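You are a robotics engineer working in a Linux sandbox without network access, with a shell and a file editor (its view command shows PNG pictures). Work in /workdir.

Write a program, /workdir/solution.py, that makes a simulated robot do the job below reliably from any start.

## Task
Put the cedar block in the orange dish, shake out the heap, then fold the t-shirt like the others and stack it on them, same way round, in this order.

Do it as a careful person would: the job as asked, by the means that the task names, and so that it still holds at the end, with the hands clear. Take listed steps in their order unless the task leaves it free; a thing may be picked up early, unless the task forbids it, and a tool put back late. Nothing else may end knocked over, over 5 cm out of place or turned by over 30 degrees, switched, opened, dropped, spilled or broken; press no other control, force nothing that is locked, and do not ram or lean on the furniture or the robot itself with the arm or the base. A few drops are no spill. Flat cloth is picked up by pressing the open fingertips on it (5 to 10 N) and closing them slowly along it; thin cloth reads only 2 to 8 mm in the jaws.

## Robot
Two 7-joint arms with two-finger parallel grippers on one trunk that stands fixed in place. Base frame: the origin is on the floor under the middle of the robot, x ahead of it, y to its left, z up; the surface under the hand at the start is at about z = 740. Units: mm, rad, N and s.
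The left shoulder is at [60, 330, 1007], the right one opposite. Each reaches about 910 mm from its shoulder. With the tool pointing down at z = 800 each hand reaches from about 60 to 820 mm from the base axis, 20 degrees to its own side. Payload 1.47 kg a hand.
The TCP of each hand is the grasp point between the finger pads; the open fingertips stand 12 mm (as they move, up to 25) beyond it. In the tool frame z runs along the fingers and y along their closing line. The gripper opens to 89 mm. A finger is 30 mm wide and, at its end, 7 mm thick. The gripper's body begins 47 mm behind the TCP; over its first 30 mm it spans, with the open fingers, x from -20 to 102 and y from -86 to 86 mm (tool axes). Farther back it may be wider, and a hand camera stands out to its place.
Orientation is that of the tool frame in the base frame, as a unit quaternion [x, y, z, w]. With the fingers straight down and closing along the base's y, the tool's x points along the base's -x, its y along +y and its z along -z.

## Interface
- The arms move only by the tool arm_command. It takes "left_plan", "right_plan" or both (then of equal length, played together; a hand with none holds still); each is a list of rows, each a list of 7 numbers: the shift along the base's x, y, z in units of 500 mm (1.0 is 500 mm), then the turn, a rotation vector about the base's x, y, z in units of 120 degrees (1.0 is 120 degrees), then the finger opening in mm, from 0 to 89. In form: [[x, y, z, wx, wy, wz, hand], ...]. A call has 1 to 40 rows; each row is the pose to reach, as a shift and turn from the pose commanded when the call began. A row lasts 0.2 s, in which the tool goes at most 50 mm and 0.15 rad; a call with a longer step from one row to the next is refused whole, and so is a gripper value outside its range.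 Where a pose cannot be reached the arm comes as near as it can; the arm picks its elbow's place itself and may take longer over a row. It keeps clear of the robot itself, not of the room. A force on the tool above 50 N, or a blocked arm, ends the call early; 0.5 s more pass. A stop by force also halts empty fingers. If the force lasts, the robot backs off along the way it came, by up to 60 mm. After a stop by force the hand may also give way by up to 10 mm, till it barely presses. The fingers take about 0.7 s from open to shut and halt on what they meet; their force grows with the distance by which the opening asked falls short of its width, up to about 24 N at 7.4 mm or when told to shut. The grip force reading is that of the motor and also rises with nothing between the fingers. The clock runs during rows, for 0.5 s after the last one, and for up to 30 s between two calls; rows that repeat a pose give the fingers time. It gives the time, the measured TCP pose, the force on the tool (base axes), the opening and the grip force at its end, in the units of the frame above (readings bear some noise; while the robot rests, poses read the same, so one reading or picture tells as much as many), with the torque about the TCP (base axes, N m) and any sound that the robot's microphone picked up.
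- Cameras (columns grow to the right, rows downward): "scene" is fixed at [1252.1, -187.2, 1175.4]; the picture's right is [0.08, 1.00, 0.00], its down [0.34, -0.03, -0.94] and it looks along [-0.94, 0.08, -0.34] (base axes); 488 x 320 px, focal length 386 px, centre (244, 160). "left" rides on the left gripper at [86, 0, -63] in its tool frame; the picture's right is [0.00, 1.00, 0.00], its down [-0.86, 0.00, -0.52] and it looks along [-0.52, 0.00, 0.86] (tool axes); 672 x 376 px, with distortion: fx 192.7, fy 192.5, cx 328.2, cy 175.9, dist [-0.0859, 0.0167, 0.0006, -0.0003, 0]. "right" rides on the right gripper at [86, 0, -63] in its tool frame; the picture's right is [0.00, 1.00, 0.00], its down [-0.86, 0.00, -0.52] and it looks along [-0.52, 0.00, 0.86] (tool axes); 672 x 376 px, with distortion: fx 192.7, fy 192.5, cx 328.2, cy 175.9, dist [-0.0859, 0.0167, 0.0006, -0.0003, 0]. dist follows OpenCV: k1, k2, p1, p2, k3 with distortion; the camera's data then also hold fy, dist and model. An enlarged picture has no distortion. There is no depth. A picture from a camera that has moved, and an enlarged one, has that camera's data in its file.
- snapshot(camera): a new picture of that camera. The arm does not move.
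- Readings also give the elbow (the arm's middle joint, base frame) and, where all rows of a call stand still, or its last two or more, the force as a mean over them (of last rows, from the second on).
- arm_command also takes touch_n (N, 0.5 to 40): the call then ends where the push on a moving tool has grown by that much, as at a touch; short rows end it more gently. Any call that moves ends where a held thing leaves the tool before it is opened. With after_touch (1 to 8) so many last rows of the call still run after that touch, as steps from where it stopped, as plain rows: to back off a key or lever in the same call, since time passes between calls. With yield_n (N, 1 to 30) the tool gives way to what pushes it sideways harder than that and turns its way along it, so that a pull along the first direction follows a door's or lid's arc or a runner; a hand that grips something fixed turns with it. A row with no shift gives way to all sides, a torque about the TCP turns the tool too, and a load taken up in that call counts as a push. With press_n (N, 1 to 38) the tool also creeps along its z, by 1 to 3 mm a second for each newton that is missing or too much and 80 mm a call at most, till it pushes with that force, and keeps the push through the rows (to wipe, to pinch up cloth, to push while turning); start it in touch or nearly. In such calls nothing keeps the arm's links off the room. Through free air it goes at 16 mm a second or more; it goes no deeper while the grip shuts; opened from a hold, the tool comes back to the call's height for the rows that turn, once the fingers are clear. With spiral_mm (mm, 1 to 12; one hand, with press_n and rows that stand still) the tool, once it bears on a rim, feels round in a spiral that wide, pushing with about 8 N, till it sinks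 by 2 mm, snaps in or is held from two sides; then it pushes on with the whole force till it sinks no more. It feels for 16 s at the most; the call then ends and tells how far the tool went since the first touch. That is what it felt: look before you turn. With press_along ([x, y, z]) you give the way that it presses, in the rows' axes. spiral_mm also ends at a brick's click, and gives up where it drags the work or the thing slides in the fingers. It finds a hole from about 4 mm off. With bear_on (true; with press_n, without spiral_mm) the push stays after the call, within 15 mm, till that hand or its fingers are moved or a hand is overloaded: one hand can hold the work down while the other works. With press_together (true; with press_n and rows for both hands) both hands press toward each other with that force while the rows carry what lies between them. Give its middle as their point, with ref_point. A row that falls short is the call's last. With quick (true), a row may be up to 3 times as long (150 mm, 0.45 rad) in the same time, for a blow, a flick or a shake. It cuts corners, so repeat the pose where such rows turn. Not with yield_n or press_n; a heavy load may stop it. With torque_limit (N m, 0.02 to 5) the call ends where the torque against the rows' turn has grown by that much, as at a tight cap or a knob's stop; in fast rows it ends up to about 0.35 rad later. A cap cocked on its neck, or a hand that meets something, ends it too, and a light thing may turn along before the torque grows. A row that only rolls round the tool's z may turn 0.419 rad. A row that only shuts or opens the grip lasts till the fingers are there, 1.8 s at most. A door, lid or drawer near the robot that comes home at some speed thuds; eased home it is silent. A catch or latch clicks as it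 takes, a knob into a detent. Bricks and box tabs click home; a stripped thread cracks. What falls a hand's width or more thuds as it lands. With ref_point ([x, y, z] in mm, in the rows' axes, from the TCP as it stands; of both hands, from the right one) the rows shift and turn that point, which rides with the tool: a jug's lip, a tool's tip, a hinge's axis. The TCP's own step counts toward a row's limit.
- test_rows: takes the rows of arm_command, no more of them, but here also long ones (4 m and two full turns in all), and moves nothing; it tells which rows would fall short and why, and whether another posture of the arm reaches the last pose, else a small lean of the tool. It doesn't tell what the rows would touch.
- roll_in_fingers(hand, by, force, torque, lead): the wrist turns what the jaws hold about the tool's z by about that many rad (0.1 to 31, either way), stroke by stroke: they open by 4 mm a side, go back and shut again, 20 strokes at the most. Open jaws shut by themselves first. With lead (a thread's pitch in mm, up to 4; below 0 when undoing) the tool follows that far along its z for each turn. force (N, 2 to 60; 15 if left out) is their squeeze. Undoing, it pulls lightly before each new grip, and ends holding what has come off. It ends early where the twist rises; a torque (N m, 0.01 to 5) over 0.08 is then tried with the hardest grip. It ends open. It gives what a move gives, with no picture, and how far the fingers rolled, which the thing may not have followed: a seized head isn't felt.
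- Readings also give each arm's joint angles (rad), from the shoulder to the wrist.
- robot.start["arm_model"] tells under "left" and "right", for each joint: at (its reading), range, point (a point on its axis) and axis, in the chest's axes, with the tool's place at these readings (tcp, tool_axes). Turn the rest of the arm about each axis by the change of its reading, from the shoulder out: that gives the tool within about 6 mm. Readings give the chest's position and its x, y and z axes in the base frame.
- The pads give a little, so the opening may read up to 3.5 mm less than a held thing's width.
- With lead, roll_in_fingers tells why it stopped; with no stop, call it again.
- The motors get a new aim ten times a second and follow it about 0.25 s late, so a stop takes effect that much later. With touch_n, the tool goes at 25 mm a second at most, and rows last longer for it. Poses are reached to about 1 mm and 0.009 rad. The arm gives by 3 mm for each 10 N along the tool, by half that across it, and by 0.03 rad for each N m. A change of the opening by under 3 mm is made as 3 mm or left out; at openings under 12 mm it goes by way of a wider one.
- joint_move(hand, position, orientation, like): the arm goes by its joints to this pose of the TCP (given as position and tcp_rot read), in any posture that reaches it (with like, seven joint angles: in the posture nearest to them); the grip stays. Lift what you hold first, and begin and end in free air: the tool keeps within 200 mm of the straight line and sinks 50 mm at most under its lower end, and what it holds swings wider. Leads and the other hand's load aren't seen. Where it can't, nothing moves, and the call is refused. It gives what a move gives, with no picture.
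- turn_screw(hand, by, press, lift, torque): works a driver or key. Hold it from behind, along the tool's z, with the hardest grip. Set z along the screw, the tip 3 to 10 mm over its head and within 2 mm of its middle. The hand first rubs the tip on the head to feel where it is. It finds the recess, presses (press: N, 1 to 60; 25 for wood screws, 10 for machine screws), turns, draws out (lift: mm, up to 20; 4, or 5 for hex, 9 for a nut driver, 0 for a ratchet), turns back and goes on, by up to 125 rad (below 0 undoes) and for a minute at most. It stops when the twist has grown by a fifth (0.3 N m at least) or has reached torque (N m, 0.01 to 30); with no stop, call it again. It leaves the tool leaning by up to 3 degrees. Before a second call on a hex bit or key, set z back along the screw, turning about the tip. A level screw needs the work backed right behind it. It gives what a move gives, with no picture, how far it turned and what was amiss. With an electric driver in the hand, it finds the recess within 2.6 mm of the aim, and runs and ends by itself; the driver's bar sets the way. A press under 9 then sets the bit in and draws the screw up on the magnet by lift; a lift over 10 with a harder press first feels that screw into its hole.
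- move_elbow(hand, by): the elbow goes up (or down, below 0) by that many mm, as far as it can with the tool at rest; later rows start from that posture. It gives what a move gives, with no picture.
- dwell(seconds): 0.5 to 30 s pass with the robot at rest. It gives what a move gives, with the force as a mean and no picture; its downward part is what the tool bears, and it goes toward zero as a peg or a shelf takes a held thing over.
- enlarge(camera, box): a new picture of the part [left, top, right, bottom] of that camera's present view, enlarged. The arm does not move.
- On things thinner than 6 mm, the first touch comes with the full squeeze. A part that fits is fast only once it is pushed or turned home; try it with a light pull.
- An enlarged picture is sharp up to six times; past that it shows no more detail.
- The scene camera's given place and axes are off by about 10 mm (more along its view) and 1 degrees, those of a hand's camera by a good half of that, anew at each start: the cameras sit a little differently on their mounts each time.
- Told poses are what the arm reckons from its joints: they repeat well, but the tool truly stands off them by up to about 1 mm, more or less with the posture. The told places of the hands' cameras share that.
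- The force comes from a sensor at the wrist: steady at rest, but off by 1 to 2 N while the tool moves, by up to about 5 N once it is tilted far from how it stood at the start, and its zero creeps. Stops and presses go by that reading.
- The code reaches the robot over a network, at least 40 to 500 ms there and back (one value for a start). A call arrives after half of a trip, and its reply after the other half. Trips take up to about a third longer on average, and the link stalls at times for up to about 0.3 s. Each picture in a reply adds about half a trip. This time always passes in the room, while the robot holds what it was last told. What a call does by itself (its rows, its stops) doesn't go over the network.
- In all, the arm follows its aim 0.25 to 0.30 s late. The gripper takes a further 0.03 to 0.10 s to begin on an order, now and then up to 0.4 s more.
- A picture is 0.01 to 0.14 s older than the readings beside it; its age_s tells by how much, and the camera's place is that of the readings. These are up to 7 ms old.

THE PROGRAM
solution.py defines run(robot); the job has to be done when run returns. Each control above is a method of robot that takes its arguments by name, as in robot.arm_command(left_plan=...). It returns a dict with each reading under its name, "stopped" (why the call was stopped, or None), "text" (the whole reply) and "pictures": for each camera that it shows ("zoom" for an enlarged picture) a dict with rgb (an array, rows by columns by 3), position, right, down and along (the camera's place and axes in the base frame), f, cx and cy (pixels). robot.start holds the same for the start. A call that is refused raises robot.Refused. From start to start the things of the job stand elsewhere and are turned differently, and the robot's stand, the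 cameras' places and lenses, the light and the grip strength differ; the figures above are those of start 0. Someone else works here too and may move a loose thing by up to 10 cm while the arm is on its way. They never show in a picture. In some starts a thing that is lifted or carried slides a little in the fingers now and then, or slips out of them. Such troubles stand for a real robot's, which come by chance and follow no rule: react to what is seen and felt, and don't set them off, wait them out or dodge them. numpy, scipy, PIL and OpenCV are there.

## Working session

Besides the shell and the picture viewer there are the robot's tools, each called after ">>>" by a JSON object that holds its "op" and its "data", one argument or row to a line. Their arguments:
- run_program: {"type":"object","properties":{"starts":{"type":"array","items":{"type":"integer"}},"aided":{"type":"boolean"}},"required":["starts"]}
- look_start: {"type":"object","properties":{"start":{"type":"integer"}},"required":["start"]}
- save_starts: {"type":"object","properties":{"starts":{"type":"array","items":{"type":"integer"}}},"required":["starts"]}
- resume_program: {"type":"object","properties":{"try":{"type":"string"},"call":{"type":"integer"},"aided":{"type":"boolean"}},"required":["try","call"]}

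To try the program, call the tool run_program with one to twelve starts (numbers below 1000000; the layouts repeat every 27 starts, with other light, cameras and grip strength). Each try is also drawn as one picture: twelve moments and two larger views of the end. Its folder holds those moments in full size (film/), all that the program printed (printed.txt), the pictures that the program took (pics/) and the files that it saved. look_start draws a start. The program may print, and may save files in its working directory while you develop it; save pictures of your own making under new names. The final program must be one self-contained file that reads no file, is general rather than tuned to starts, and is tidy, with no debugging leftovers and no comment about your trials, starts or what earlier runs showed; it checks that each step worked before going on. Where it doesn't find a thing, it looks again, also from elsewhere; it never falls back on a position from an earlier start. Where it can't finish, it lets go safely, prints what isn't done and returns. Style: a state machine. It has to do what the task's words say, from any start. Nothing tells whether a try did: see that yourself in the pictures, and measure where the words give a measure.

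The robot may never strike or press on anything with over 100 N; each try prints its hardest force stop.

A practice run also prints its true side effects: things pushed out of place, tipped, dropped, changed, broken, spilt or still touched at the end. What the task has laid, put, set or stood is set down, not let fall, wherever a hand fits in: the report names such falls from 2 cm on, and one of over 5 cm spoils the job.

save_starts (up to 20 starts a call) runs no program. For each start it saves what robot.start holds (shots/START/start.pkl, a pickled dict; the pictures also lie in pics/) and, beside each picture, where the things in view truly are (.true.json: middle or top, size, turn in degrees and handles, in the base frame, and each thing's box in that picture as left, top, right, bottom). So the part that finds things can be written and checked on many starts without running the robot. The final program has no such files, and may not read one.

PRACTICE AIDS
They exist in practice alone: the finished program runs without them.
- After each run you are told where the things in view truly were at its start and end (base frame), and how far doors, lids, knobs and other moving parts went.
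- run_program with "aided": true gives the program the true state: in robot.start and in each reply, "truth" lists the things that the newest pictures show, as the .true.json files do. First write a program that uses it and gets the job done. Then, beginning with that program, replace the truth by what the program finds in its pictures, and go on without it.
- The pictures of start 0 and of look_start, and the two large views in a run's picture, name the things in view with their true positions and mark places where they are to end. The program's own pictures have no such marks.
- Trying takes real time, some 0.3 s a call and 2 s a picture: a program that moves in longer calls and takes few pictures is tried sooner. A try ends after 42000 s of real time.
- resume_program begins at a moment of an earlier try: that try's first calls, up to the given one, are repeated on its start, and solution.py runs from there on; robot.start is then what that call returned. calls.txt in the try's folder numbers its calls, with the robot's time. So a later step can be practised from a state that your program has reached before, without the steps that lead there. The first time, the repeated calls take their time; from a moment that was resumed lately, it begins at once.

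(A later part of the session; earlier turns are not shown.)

View /workdir/tmp/m.png

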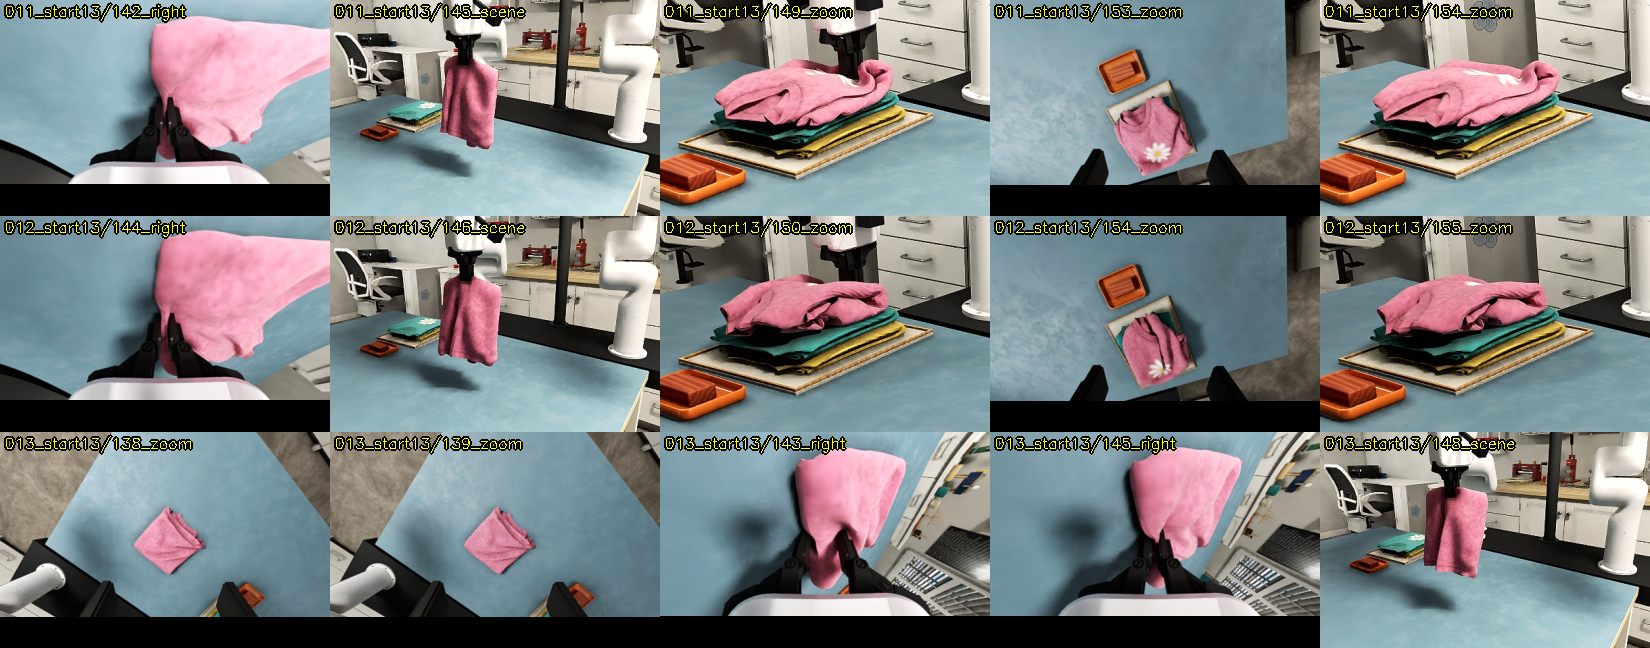

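```bash
cd /workdir; ls; ls runs dev; cat dev/base.py
```

```text
dev
pics
runs
shots
solution.py
start0
tmp
dev:
base.py
e1.py
e2.py
e3.py
e4.py
e5.py
e6.py
e7.py
e8.py
mont.py
viz.py

runs:
002_start1
004_start0
005_start0
006_start0
006_start13
006_start19
006_start3
007_start13
008_start13
009_start13
010_start13
011_start13
012_start13
013_start13
import math, time, pickle, os
import numpy as np
import cv2
from scipy.spatial.transform import Rotation as Rot

HANDS = ("left", "right")
SIDE = {"left": 1, "right": -1}
DOWN = Rot.from_quat([0, 1, 0, 0])
SHOULDER = {h: np.array([60.0, 330.0 * SIDE[h], 1007.0]) for h in HANDS}
TABLE = 740.0

def log(*a):
    with open("log.txt", "a") as f: print(*a, file=f)
def unit(v):
    v = np.array(v, float); return v / np.linalg.norm(v)
def heading(v): return math.degrees(math.atan2(v[1], v[0]))
def direction(a): return np.array([math.cos(math.radians(a)), math.sin(math.radians(a))])
def perp(v): return np.array([-v[1], v[0]])

# state vector: x y z yaw leanx leany grip
def rot_of(q):
    return Rot.from_rotvec(np.radians([q[5], -q[4], 0.0])) * Rot.from_euler("z", q[3], degrees=True) * DOWN
def azimuth(h, p): return heading(np.array(p[:2]) - SHOULDER[h][:2])
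def state_of(h, rep, near=None):
    p = np.array(rep[h + "_position"], float); R = Rot.from_quat(rep[h + "_tcp_rot"])
    z = R.apply([0, 0, 1]); a = math.degrees(math.acos(np.clip(-z[2], -1, 1)))
    lean = a * z[:2] / max(np.linalg.norm(z[:2]), 1e-9)
    yaw = heading((Rot.from_rotvec(np.radians([lean[1], -lean[0], 0])).inv() * R).apply([-1, 0, 0]))
    if near is None:
        j7 = math.degrees(rep[h + "_joint angles"][6])
        near = azimuth(h, p) + SIDE[h] * (180 + j7)
    yaw += 360 * round((near - yaw) / 360)
    return np.array([*(p + 25 * z), yaw, *lean, rep[h + "_grip_width"]])
def stretch(h, q):
    z = rot_of(q).apply([0, 0, 1]); d = np.array(q[:3]) - 272 * z - SHOULDER[h]
    ax = d @ z
    return math.hypot(ax, math.sqrt(max(d @ d - ax * ax, 0)) - 76)
def yaw_for(h, p, closing, mid=180):
    """yaw with the closing line along the given heading"""
    yaw = closing - 90; want = azimuth(h, p) + SIDE[h] * mid
    return yaw + 180 * round((want - yaw) / 180)
def leaned(h, q, along=None, limit=632):
    q = np.array(q, float); d = direction(azimuth(h, q)) if along is None else along
    for a in range(0, 90, 2):
        q[4:6] = a * d
        if stretch(h, q) <= limit: break
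    return q

class Bot:
    def __init__(s, robot):
        s.r = robot; s.last = robot.start; s.t0 = time.time()
        s.q = {h: state_of(h, s.last) for h in HANDS}
        for h in HANDS:
            w = s.q[h][6]; s.q[h][6] = 89 if w > 85 else 0 if s.last[h + "_gripper_force"] > 10 else w
        s.truth = robot.start.get("truth")
    def note(s, rep):
        if "left_position" in rep:
            s.last = rep
            for h in HANDS: s.q[h][:6] = state_of(h, rep, s.q[h][3])[:6]
        if rep.get("truth") is not None: s.truth = rep["truth"]
        return rep
    def status(s, tag=""):
        r = s.last
        log(f"[{tag}] t={r['time']:.1f} real={time.time()-s.t0:.0f}", *[f"{h[0]}:{np.round(s.q[h][:6]).astype(int).tolist()} w{r[h+'_grip_width']} F{r[h+'_contact_force']} j7={r[h+'_joint angles'][6]}" for h in HANDS], (r['stopped'] or '')[:70], *[l for l in r["text"].split("\n") if "reach" in l])
    def at(s, h, p=None, yaw=None, lean=None, grip=None, z=None, base=None):
        q = (s.q[h] if base is None else base).copy()
        if p is not None: q[:len(p)] = p
        if z is not None: q[2] = z
        if yaw is not None: q[3] = yaw
        if lean is not None: q[4:6] = lean
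        if grip is not None: q[6] = grip
        return q
    def path(s, ways, step=45.0, turn=0.14, hold=0, tag="", **kw):
        cur = {h: s.q[h].copy() for h in ways}; rows = {h: [] for h in ways}
        for i in range(len(next(iter(ways.values())))):
            n = 1
            for h in ways:
                d = ways[h][i] - cur[h]
                n = max(n, math.ceil(np.linalg.norm(d[:3]) / step), math.ceil(math.radians(np.linalg.norm(d[3:6])) / turn))
            for h in ways:
                rows[h] += [cur[h] + (ways[h][i] - cur[h]) * k / n for k in range(1, n + 1)]
                cur[h] = np.array(ways[h][i], float)
        for h in ways: rows[h] += [rows[h][-1]] * hold
        return s.rows(rows, tag, **kw)
    def enc(s, h, rows):
        r0 = rot_of(s.q[h]); p0 = s.q[h][:3] - r0.apply([0, 0, 25]); out = []; prev = np.zeros(3)
        for q in rows:
            w = (rot_of(q) * r0.inv()).as_rotvec()
            out.append([float(v) for v in (*((q[:3] - rot_of(q).apply([0, 0, 25]) - p0) / 500), *(w / math.radians(120)), q[6])])
        return out
    def rows(s, rows, tag="", **kw):
        n = len(next(iter(rows.values()))); a = 0
        while a < n:
            e = min(a + 40, n)
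            while e > a + 1 and any(np.linalg.norm((r - s.q[h])[3:6]) > 170 for h in rows for r in rows[h][a:e]): e -= 1
            rep = s.r.arm_command(**{h + "_plan": s.enc(h, rows[h][a:e]) for h in rows}, **kw)
            for h in rows:
                s.q[h][6] = rows[h][e - 1][6]
                if not rep["stopped"]: s.q[h][3] = rows[h][e - 1][3]
            s.note(rep); a = e
            if rep["stopped"]: break
        s.status(tag)
        return rep
    def snap(s, cam, name=None):
        rep = s.note(s.r.snapshot(camera=cam))
        p = rep["pictures"][cam]
        if name: pickle.dump((p, rep.get("truth")), open(name + ".pkl", "wb"))
        return p
    def zoom(s, cam, box, name=None):
        rep = s.note(s.r.enlarge(camera=cam, box=[int(v) for v in box]))
        p = rep["pictures"]["zoom"]
        if name: pickle.dump((p, rep.get("truth")), open(name + ".pkl", "wb"))
        return p
    def thing(s, key):
        return ([t for t in s.truth if key in t["name"] and "centre" in t] + [None])[0]
    def shirt(s):
        t = s.thing("pink")
        if t: log("   shirt", {k: t[k] for k in ("own_corners", "neck", "lies_open", "top_z")})
        return t
    def pinch(s, G, tag="pinch", hover=830):
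        s.path({h: [s.at(h, z=max(s.q[h][2], hover)), s.at(h, base=G[h], z=max(hover, min(s.q[h][2], 950))), s.at(h, base=G[h], z=G[h][2] + 25)] for h in G}, tag="over")
        rows = {h: [s.at(h, base=G[h], z=G[h][2] + dz) for dz in (8, 0)] for h in G}
        s.rows(rows, "down")
        rows = {h: [s.at(h, grip=g) for g in G[h][6] * np.array([1, .8, .6, .4, .2, 0, 0])] for h in G}
        return s.rows(rows, tag, press_n=7)
    def survey(s, h, c, name, z=1150):
        az = azimuth(h, c); d = direction(az)
        q = np.array([*(np.array(c[:2]) + 90 * d), z, az + 180 * SIDE[h], *(14 * d), 89])
        while stretch(h, q) > 625: q[:2] -= 10 * d
        s.path({h: [s.at(h, z=max(s.q[h][2], 880)), q]}, step=130, turn=0.4, quick=True, hold=1, tag="view")
        s.zoom(h, [110, 10, 550, 257], name); s.shirt()
    def park(s, h):
        s.path({h: [s.at(h, z=max(s.q[h][2], 880)), s.at(h, [380, 480 * SIDE[h], 1050], lean=(0, 0), yaw=azimuth(h, [380, 480 * SIDE[h]]) + 150 * SIDE[h])]}, step=130, turn=0.4, quick=True, tag="park")
    def fold(s, h, p, inward, a, u, rise=0.7, tilt=30, land=14, over=0):
        n = perp(u); n *= np.sign(n @ (p - a)); r = n @ (p - a)
        turn = (heading(-inward) - heading(n) + 180) % 360 - 180
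        yaw = yaw_for(h, p, heading(inward), 180 + SIDE[h] * turn)
        s.pinch({h: np.array([*p, TABLE + 2, yaw, 0, 0, 40])})
        rows = []; N = max(6, int(r * 2.6 / 28))
        for k in range(1, N + 1):
            t = k / N; ang = math.pi * t
            rows.append(np.array([*(p - n * (r + over / 2) * (1 - math.cos(ang))), TABLE + 2 + land * t + rise * r * math.sin(ang), yaw - 2 * turn * t, *(n * tilt * t), 0]))
        s.path({h: rows}, tag="arc")
        e = rows[-1]
        s.path({h: [s.at(h, base=e, grip=20), s.at(h, e[:2] - n * 20, base=e, grip=20), s.at(h, e[:2] - n * 40, base=e, grip=20, z=e[2] + 8), s.at(h, e[:2] - n * 50, base=e, grip=20, z=e[2] + 60)]}, step=20, tag="release")
def variant(name):
    for k in range(99):
        try:
            os.close(os.open(f"/workdir/tmp/var_{name}_{k}", os.O_CREAT | os.O_EXCL)); return k
        except FileExistsError: pass
def project(p, P):
    Q = np.atleast_2d(P) - p["position"]
    return np.c_[p["cx"] + p["f"] * (Q @ p["right"]) / (Q @ p["along"]), p["cy"] + p["f"] * (Q @ p["down"]) / (Q @ p["along"])]
```

```bash
cd /workdir; cat dev/e8.py; cat dev/viz.py; cat dev/mont.py; ls runs/013_start13 runs/013_start13/*
```

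```text
def run(robot):
    b = Bot(robot); b.status("start"); var = variant("e8"); log("variant", var)
    u = unit([1, -0.03]); h = "right"
    p = b.zoom("right", [110, 10, 550, 257])
    xs = np.arange(330, 520.); uv = project(p, np.c_[xs, np.full_like(xs, 44), np.full_like(xs, 750)]).astype(int)
    c = p["rgb"][uv[:, 1], uv[:, 0]].astype(int); xf = xs[np.argmax(c[:, 0] - c[:, 1] > 25)]
    log("fold end", xf)
    f = np.array([xf, 44]); yaw = yaw_for(h, f, heading(u), 90)
    if var in (0, 1):
        g, d, tilt = [(36, 4, 6), (40, -3, 8)][var]
        p = f + d * u
        b.pinch({h: np.array([*p, 744.5, yaw, *(tilt * u), g])})
    else:
        tilt = 35; s, c = math.sin(math.radians(tilt)), math.cos(math.radians(tilt))
        def pose(x, g, dz=0): return np.array([*(f + (x + g / 2 * c) * u), 740 + (g / 2 + 7) * s + dz, yaw, *(tilt * u), g])
        b.path({h: [b.at(h, base=pose(-14, 36), z=900), pose(-14, 36, 15)]}, tag="over")
        b.path({h: [pose(-14, 36, -8)]}, step=4, touch_n=2, tag="touch")
        dz = b.q[h][2] - pose(-14, 36)[2]; log("dz", dz)
        b.path({h: [pose(22, 36, dz)]}, step=9, tag="slide")
        b.snap("right")
        b.rows({h: [pose(22, g, dz + 0.5) for g in (28, 20, 12, 6)] + [b.at(h, base=pose(22, 6, dz + 0.5), grip=0)] * 2}, "pinch")
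        p = f + 15 * u
    b.snap("right")
    b.path({h: [b.at(h, p + 15 * u, z=820, lean=(0, 0)), b.at(h, p + 80 * u, z=920, lean=(0, 0)), b.at(h, p + 150 * u, z=1040, lean=(0, 0))]}, step=40, tag="lift")
    b.snap("scene"); t = b.shirt()
    if b.last["right_grip_width"] < 1: return
    pc = np.array([362., -433]); pu = direction(7)
    y2 = yaw - 180 + 7 - heading(u)
    b.path({h: [b.at(h, pc + 150 * pu, z=1040, yaw=y2)]}, step=45, turn=0.145, tag="carry")
    b.shirt()
    b.path({h: [b.at(h, pc + 135 * pu, z=1000), b.at(h, pc - 10 * pu, z=865), b.at(h, pc - 70 * pu, z=812), b.at(h, pc - 98 * pu, z=797)]}, step=30, tag="lay")
    b.zoom("scene", [60, 110, 220, 215])
    e = b.q[h].copy()
    b.path({h: [b.at(h, base=e, grip=24), b.at(h, e[:2] - pu * 12, base=e, grip=28, z=e[2] + 12), b.at(h, e[:2] - pu * 28, base=e, grip=28, z=e[2] + 20), b.at(h, e[:2] - pu * 35, base=e, grip=28, z=e[2] + 70)]}, step=20, tag="release")
    b.survey("right", pc, "b", z=1050); b.zoom("scene", [60, 110, 220, 215])
import numpy as np, cv2, pickle
def proj(p,P):
    P=np.atleast_2d(np.array(P,float))-p['position']
    z=P@p['along']; x=P@p['right']/z; y=P@p['down']/z
    if 'dist' in p:
        k1,k2,p1,p2,k3=p['dist']; r2=x*x+y*y; d=1+k1*r2+k2*r2*r2
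        x,y=x*d+2*p1*x*y+p2*(r2+2*x*x), y*d+p1*(r2+2*y*y)+2*p2*x*y
    return np.c_[p['cx']+p['f']*x,p['cy']+p.get('fy',p['f'])*y]
def overlay(f,scale=2,crop=None):
    p,T=pickle.load(open(f,'rb'))
    im=cv2.resize(p['rgb'][:,:,::-1],None,fx=scale,fy=scale,interpolation=cv2.INTER_CUBIC)
    for t in T or []:
        if 'own_corners' in t:
            for n,q in zip(['h0','h1','s2','s3','N'],proj(p,t['own_corners']+[t['neck']])):
                q=tuple(int(v*scale) for v in q); cv2.circle(im,q,4,(0,255,0),1); cv2.putText(im,n,q,0,0.6,(0,255,255),1)
    if crop: im=im[crop[1]*scale:crop[3]*scale,crop[0]*scale:crop[2]*scale]
    return im
def unproj(p,uv,z=740.):
    uv=np.atleast_2d(np.array(uv,float))
    if 'dist' in p:
        K=np.array([[p['f'],0,p['cx']],[0,p['fy'],p['cy']],[0,0,1]])
        n=cv2.undistortPointsIter(uv[:,None],K,np.array(p['dist']),None,None,(3,50,1e-8))[:,0]
    else: n=(uv-[p['cx'],p['cy']])/p['f']
    d=n[:,:1]*p['right']+n[:,1:]*p['down']+p['along']
    return p['position']+d*((z-p['position'][2])/d[:,2])[:,None]
def ortho(p,x0,x1,y0,y1,z=740.,res=2.):
    X,Y=np.meshgrid(np.arange(x1,x0,-res),np.arange(y1,y0,-res),indexing='ij')
    P=np.c_[X.ravel(),Y.ravel(),np.full(X.size,z)]
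    uv=proj(p,P); d=(P-p['position']); zz=d@p['along']
    bad=(zz<=0)|(np.hypot(d@p['right'],d@p['down'])>2.6*zz); uv[bad]=-10
    return cv2.remap(p['rgb'][:,:,::-1],uv[:,0].reshape(X.shape).astype('f4'),uv[:,1].reshape(X.shape).astype('f4'),cv2.INTER_LINEAR)
def grid(im,x1,y1,res,step=100):
    im=np.ascontiguousarray(im)
    for x in range(-2000,2000,step):
        r=int((x1-x)/res); c=int((y1-x)/res)
        if 0<=r<im.shape[0]: cv2.line(im,(0,r),(8,r),(0,255,255),1); cv2.putText(im,str(x),(8,r+4),0,0.35,(0,255,255),1)
        if 0<=c<im.shape[1]: cv2.line(im,(c,0),(c,8),(0,255,255),1); cv2.putText(im,str(x),(c-10,18),0,0.35,(0,255,255),1)
        for y in range(-2000,2000,step):
            c=int((y1-y)/res)
            if 0<=r<im.shape[0] and 0<=c<im.shape[1]: cv2.circle(im,(c,r),1,(0,255,255),-1)
    return im
def top(f,x0,x1,y0,y1,res=1.,z=743):
    p,T=pickle.load(open(f,'rb'))
    im=grid(ortho(p,x0,x1,y0,y1,z,res),x1,y1,res)
    for t in T or []:
        if 'own_corners' in t:
            for n,q in zip(['h0','h1','s2','s3','N'],t['own_corners']+[t['neck']]):
                q=(int((y1-q[1])/res),int((x1-q[0])/res)); cv2.circle(im,q,3,(0,255,0),1); cv2.putText(im,n,q,0,0.4,(0,255,0),1)
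    return im
import sys,cv2,numpy as np,glob
def mont(files,out,cols=2,w=672):
    ims=[]
    for f in files:
        im=cv2.imread(f); h=int(im.shape[0]*w/im.shape[1]); im=cv2.resize(im,(w,h),interpolation=cv2.INTER_CUBIC if w>im.shape[1] else cv2.INTER_AREA)
        cv2.putText(im,'/'.join(f.split('/')[-3::2])[:-4],(4,16),0,0.5,(0,0,0),3);cv2.putText(im,'/'.join(f.split('/')[-3::2])[:-4],(4,16),0,0.5,(0,255,255),1); ims.append(im)
    rows=[]
    for i in range(0,len(ims),cols):
        r=ims[i:i+cols]; H=max(x.shape[0] for x in r)
        r=[cv2.copyMakeBorder(x,0,H-x.shape[0],0,0,0) for x in r]
        r+= [np.zeros_like(r[0])]*(cols-len(r)); rows.append(np.hstack(r))
    cv2.imwrite(out,np.vstack(rows))
if __name__=='__main__':
    mont(sys.argv[3:],'/workdir/tmp/m.png',int(sys.argv[1]),int(sys.argv[2]))
runs/013_start13/calls.txt
runs/013_start13/film.png
runs/013_start13/log.txt
runs/013_start13/printed.txt
runs/013_start13/solution.py

runs/013_start13:
calls.txt
film
film.png
log.txt
pics
printed.txt
solution.py

runs/013_start13/film:
00_184s.png
01_184s.png
02_196s.png
03_196s.png
04_196s.png
05_196s.png
06_196s.png
07_196s.png
08_196s.png
09_196s.png
10_201s.png
11_201s.png

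runs/013_start13/pics:
138_zoom.json
138_zoom.png
139_zoom.json
139_zoom.png
143_right.json
143_right.png
145_right.json
145_right.png
148_scene.json
148_scene.png
```

```bash
cd /workdir; cat runs/013_start13/log.txt; cat runs/013_start13/calls.txt | tail -30; cat runs/011_start13/log.txt | tail -20; cat shots/13/pics/*scene.true.json
```

```text
[start] t=184.2 real=0 l:[380, 480, 1050, 175, 0, 0] w20.0 F[0.4, 0.3, -0.3] j7=-0.461 r:[533, 76, 1150, -140, 11, 9] w88.8 F[-0.3, 0.1, 0.2] j7=0.021 
variant 2
fold end 415.0
[over] t=187.1 real=11 l:[380, 480, 1050, 175, 0, 0] w20.0 F[0.2, 0.1, 0.0] j7=-0.461 r:[415, 45, 770, -92, 35, -1] w36.4 F[-0.4, 0.5, 0.7] j7=0.543 
[touch] t=188.9 real=38 l:[380, 480, 1050, 175, 0, 0] w20.0 F[0.2, 0.0, -0.2] j7=-0.461 r:[416, 43, 754, -92, 35, -1] w36.4 F[-0.5, 0.1, 1.7] j7=0.595 stopped in row 6 (right hand): the force on the tool changed by as muc
dz -0.6244481632037377
[slide] t=190.3 real=62 l:[380, 480, 1050, 175, 0, 0] w20.0 F[0.2, 0.0, 0.0] j7=-0.461 r:[452, 43, 754, -92, 35, -1] w36.4 F[-0.6, 0.2, 0.5] j7=0.527 
[pinch] t=192.9 real=134 l:[380, 480, 1050, 175, 0, 0] w20.0 F[0.3, 0.1, -0.3] j7=-0.461 r:[441, 44, 749, -92, 35, -1] w7.2 F[1.2, -0.2, 5.4] j7=0.581 
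[lift] t=196.1 real=225 l:[380, 480, 1050, 175, 0, 0] w20.0 F[0.1, 0.2, -0.2] j7=-0.461 r:[578, 38, 1036, -92, 0, 0] w6.8 F[-0.2, -0.1, -0.2] j7=-0.815 
   shirt {'own_corners': [[597.0, -14.0, 840.0], [592.0, 93.0, 859.0], [576.0, 13.0, 993.0], [589.0, 79.0, 948.0]], 'neck': [582.0, 29.0, 848.0], 'lies_open': 0.1, 'top_z': 1059.0}
85 141.6 s enlarge
86 141.8 s snapshot
87 144.3 s arm_command
88 147.1 s arm_command
89 148.8 s arm_command
90 152.4 s arm_command
91 154.3 s arm_command
92 156.1 s arm_command
93 162.7 s arm_command
94 164.7 s arm_command
95 165.8 s arm_command
96 173.4 s arm_command
97 177.0 s arm_command
98 177.1 s snapshot
99 179.4 s arm_command
100 181.4 s arm_command
101 183.8 s arm_command
102 183.9 s enlarge
103 184.1 s enlarge
104 184.2 s enlarge
105 184.4 s enlarge
106 187.1 s arm_command
107 188.9 s arm_command
108 190.3 s arm_command
109 190.4 s snapshot
110 192.9 s arm_command
111 193.0 s snapshot
112 196.1 s arm_command
113 196.2 s snapshot
114 200.9 s arm_command
[start] t=184.2 real=0 l:[380, 480, 1050, 175, 0, 0] w20.0 F[0.4, 0.3, -0.3] j7=-0.461 r:[533, 76, 1150, -140, 11, 9] w88.8 F[-0.3, 0.1, 0.2] j7=0.021 
variant 0
fold end 415.0
[over] t=187.7 real=15 l:[380, 480, 1050, 175, 0, 0] w20.0 F[0.3, -0.2, -0.1] j7=-0.461 r:[419, 44, 770, -92, 6, 0] w36.4 F[-0.2, 0.2, 0.4] j7=-0.55 
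[down] t=188.7 real=37 l:[380, 480, 1050, 175, 0, 0] w20.0 F[0.2, 0.0, -0.2] j7=-0.461 r:[420, 44, 746, -92, 6, 0] w36.4 F[-1.1, -0.7, 4.2] j7=-0.527 
[pinch] t=191.9 real=118 l:[380, 480, 1050, 175, 0, 0] w20.0 F[0.4, 0.1, -0.1] j7=-0.461 r:[421, 45, 746, -92, 7, 0] w5.6 F[0.2, -0.9, 7.3] j7=-0.518 
[lift] t=194.6 real=178 l:[380, 480, 1050, 175, 0, 0] w20.0 F[0.3, 0.1, -0.2] j7=-0.461 r:[567, 38, 1035, -92, 0, 0] w4.4 F[-0.1, 0.2, -0.3] j7=-0.876 
   shirt {'own_corners': [[572.0, -15.0, 838.0], [566.0, 108.0, 837.0], [572.0, 7.0, 962.0], [568.0, 73.0, 917.0]], 'neck': [553.0, 23.0, 826.0], 'lies_open': 0.1, 'top_z': 1056.0}
[carry] t=200.2 real=322 l:[380, 480, 1050, 175, 0, 0] w20.0 F[0.2, 0.1, -0.1] j7=-0.461 r:[511, -415, 1041, -263, -1, 0] w4.0 F[-0.4, -0.1, -0.3] j7=1.281 
   shirt {'own_corners': [[497.0, -375.0, 840.0], [480.0, -491.0, 837.0], [499.0, -390.0, 949.0], [519.0, -452.0, 922.0]], 'neck': [512.0, -403.0, 829.0], 'lies_open': 0.11, 'top_z': 1060.0}
[lay] t=203.9 real=413 l:[380, 480, 1050, 175, 0, 0] w20.0 F[0.4, 0.2, -0.3] j7=-0.461 r:[266, -445, 798, -263, 0, 0] w4.0 F[1.9, 0.4, 3.2] j7=1.225 
[release] t=206.1 real=455 l:[380, 480, 1050, 175, 0, 0] w20.0 F[0.3, 0.2, -0.4] j7=-0.461 r:[230, -449, 866, -263, 0, 0] w28.0 F[-0.4, -0.2, 0.3] j7=1.152 
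[view] t=207.8 real=459 l:[380, 480, 1050, 175, 0, 0] w20.0 F[0.3, 0.3, -0.1] j7=-0.461 r:[447, -462, 1051, -199, 13, -5] w88.8 F[-0.7, 0.0, 0.2] j7=0.291 
   shirt {'own_corners': [[445.0, -347.0, 791.0], [424.0, -501.0, 803.0], [350.0, -408.0, 801.0], [376.0, -479.0, 813.0]], 'neck': [455.0, -407.0, 788.0], 'lies_open': 0.27, 'top_z': 836.0}
{"time_s": 0.0, "things": [{"name": "cedar block", "centre": [363.0, -434.0, 796.0], "size": [70.0, 38.0, 20.0], "yaw": -175.0, "tilt": 0, "foot_top_z": [786.0, 806.0], "box": [116, 149, 143, 163]}, {"name": "orange dish", "top": [567.0, -404.0, 743.0], "size": [110.0, 80.0], "yaw": -87.0}, {"name": "pink daisy t-shirt", "centre": [567.0, 263.0, 772.0], "corners": [[539.0, 153.0, 744.0], [673.0, 334.0, 748.0], [590.0, 369.0, 742.0], [485.0, 173.0, 743.0]], "top_z": 851.0, "own_corners": [[588.0, 186.0, 741.0], [565.0, 255.0, 741.0], [653.0, 332.0, 741.0], [504.0, 193.0, 741.0]], "lies_open": 0.2, "neck": [572.0, 349.0, 745.0], "box": [256, 224, 380, 320]}, {"name": "folded teal t-shirt", "centre": [362.0, -433.0, 776.0], "size": [189.0, 229.0, 21.0], "yaw": -83.0, "tilt": 0, "foot_top_z": [766.0, 787.0], "box": [84, 149, 176, 180]}, {"name": "folded yellow t-shirt", "centre": [362.0, -426.0, 755.0], "size": [189.0, 229.0, 21.0], "yaw": -86.0, "tilt": 0, "foot_top_z": [743.0, 767.0], "box": [89, 161, 179, 187]}, {"name": "shirt tray", "centre": [359.0, -431.0, 744.0], "size": [220.0, 270.0, 9.0], "yaw": -85.0, "tilt": 0, "foot_top_z": [740.0, 749.0], "box": [69, 162, 192, 197]}, {"name": "orange dish", "centre": [567.0, -404.0, 748.0], "size": [120.0, 90.0, 16.0], "yaw": -87.0, "tilt": 0, "foot_top_z": [740.0, 756.0], "box": [44, 184, 102, 210]}]}
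```

View /workdir/runs/011_start13/film.png

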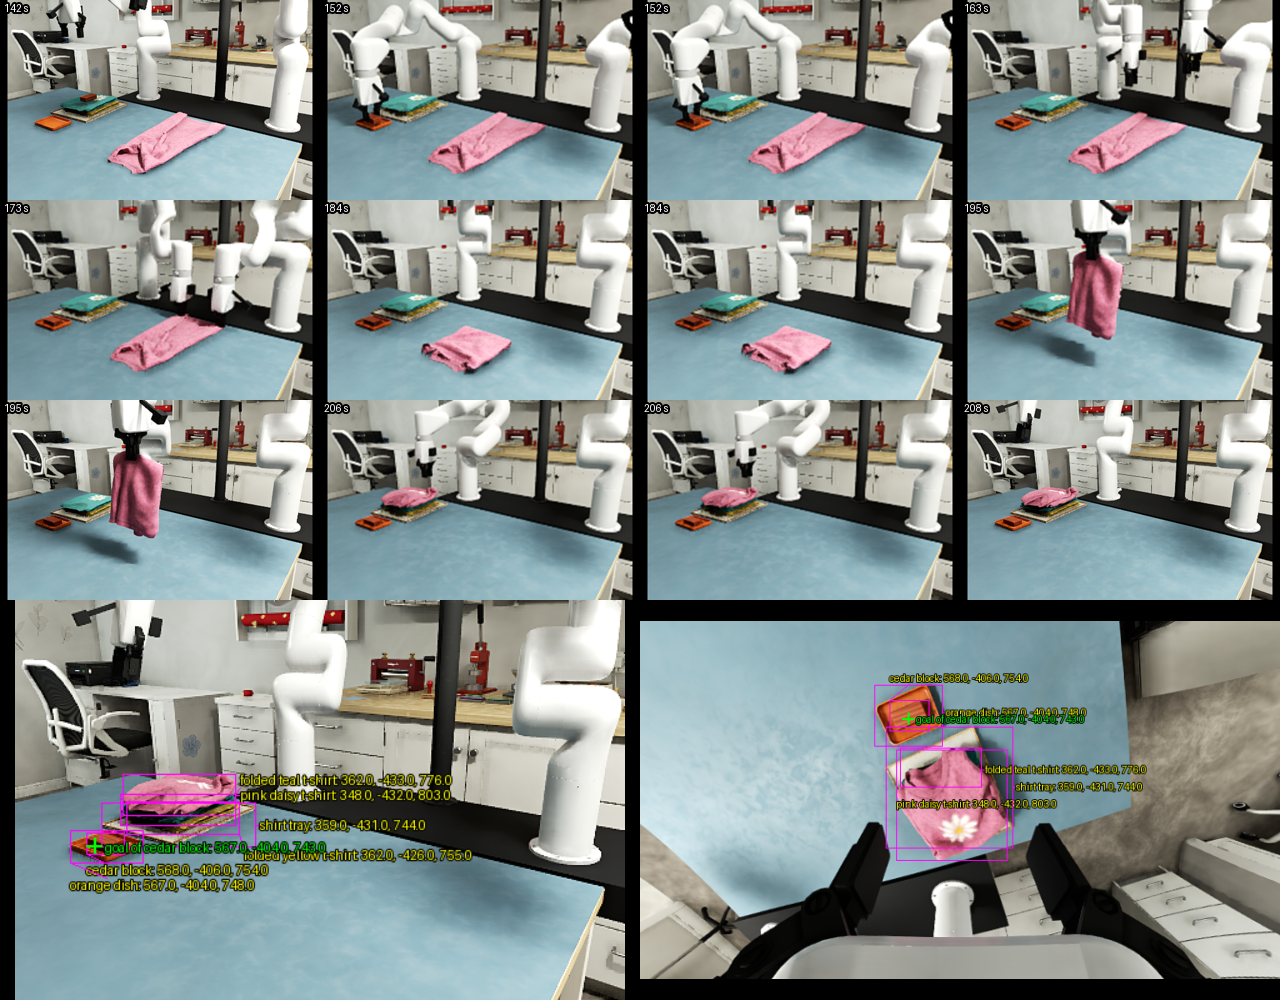

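View /workdir/start0/pics/000_scene.png

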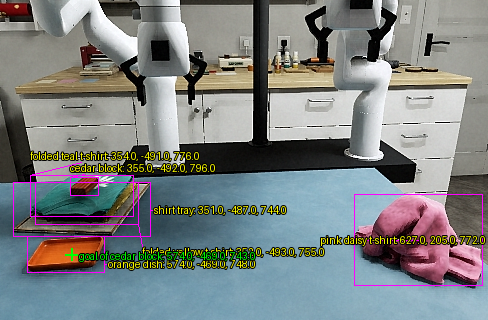

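```bash
cd /workdir; python3 - <<'E'
import cv2,numpy as np
a=cv2.imread('runs/013_start13/pics/148_scene.png'); a=cv2.resize(a[20:260,160:400],None,fx=3,fy=3,interpolation=cv2.INTER_CUBIC)
b=cv2.imread('runs/013_start13/pics/138_zoom.png'); c=cv2.imread('runs/013_start13/pics/145_right.png')
b=np.vstack([cv2.resize(b,(640,360)),cv2.resize(c,(640,360))])
cv2.imwrite('tmp/m.png',np.hstack([a,b]))
E
ls runs/011_start13 runs/011_start13/pics; cat dev/e7.py
```

```text
runs/011_start13:
b.pkl
calls.txt
film
film.png
log.txt
pics
printed.txt
solution.py

runs/011_start13/pics:
137_zoom.json
137_zoom.png
138_zoom.json
138_zoom.png
142_right.json
142_right.png
145_scene.json
145_scene.png
149_zoom.json
149_zoom.png
153_zoom.json
153_zoom.png
154_zoom.json
154_zoom.png
def run(robot):
    b = Bot(robot); b.status("start")
    b.park("left")
    h = "right"
    blk = np.array([363., -434]); dish = np.array([567., -404])
    y1 = yaw_for(h, blk, -175 + 90, 180); y2 = yaw_for(h, dish, -87 + 90, 140)
    b.path({h: [np.array([*blk, 900, y1, 0, 0, 60]), np.array([*blk, 791, y1, 0, 0, 60])]}, tag="block")
    b.path({h: [b.at(h, grip=25)]}, hold=2, tag="grip")
    b.path({h: [b.at(h, z=850), b.at(h, dish, z=850, yaw=y2), b.at(h, dish, z=760, yaw=y2)]}, tag="carry")
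    b.path({h: [b.at(h, z=742)]}, step=3, touch_n=3, tag="set")
    b.path({h: [b.at(h, grip=48)] * 2 + [b.at(h, z=880, grip=48)]}, tag="leave")
    u = unit([1, -0.04])
    P = {"left": np.array([214., 148]), "right": np.array([200., -36])}
    G = {h: np.array([*P[h], 744, yaw_for(h, P[h], heading(u), 250), 0, 0, 40]) for h in HANDS}
    b.pinch(G)
    E = {"left": np.array([598., 112]), "right": np.array([598., -62])}
    rows = {h: [] for h in HANDS}; N = 14
    for h in HANDS:
        for k in range(1, N + 1):
            t = k / N; ang = math.pi * t
            rows[h].append(np.array([*(P[h] + (E[h] - P[h]) * (1 - math.cos(ang)) / 2), 744 + 22 * t + 130 * math.sin(ang), G[h][3], 0, 0, 0]))
    b.path(rows, tag="arc")
    b.snap("scene")
    e = {h: rows[h][-1] for h in HANDS}
    b.path({h: [b.at(h, base=e[h], grip=20), b.at(h, e[h][:2] + u * 20, base=e[h], grip=20), b.at(h, e[h][:2] + u * 40, base=e[h], grip=20, z=e[h][2] + 8), b.at(h, e[h][:2] + u * 45, base=e[h], grip=20, z=e[h][2] + 60)] for h in HANDS}, step=20, tag="release")
    b.park("left")
    b.survey("right", (480, 30), "a"); b.zoom("scene", [140, 160, 400, 320])
    p = b.zoom("right", [110, 10, 550, 257])
    # find the fold end along the centre line
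    xs = np.arange(330, 520.); Q = np.c_[xs, np.full_like(xs, 38), np.full_like(xs, 750)] - p["position"]
    uu = (p["cx"] + p["f"] * (Q @ p["right"]) / (Q @ p["along"])).astype(int).clip(0, 671); vv = (p["cy"] + p["f"] * (Q @ p["down"]) / (Q @ p["along"])).astype(int).clip(0, 377)
    c = p["rgb"][vv, uu].astype(int); xf = xs[np.argmax(c[:, 0] - c[:, 1] > 25)]
    log("fold end", xf)
    h = "right"; p = np.array([xf + 16, 38])
    yaw = yaw_for(h, p, heading(u), 90)
    b.pinch({h: np.array([*p, 746, yaw, *(4 * u), 60])})
    b.snap("right")
    b.path({h: [b.at(h, p + 15 * u, z=820, lean=(0, 0)), b.at(h, p + 80 * u, z=920, lean=(0, 0)), b.at(h, p + 150 * u, z=1040, lean=(0, 0))]}, step=35, tag="lift")
    b.snap("scene"); b.shirt()
    pc = np.array([362., -433]); pu = direction(7)
    y2 = yaw - 180 + 7 - heading(u)
    b.path({h: [b.at(h, pc + 150 * pu, z=1040, yaw=y2)]}, step=35, turn=0.12, hold=2, tag="carry")
    b.snap("scene"); b.shirt()
    b.path({h: [b.at(h, pc + 135 * pu, z=1005), b.at(h, pc - 10 * pu, z=870), b.at(h, pc - 80 * pu, z=815), b.at(h, pc - 108 * pu, z=800)]}, step=25, tag="lay")
    b.snap("scene")
    e = b.q[h].copy()
    b.path({h: [b.at(h, base=e, grip=30), b.at(h, e[:2] - pu * 15, base=e, grip=36, z=e[2] + 12), b.at(h, e[:2] - pu * 25, base=e, grip=36, z=e[2] + 70)]}, step=20, tag="release")
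    b.survey("right", pc, "b"); b.zoom("scene", [60, 110, 220, 215])
```

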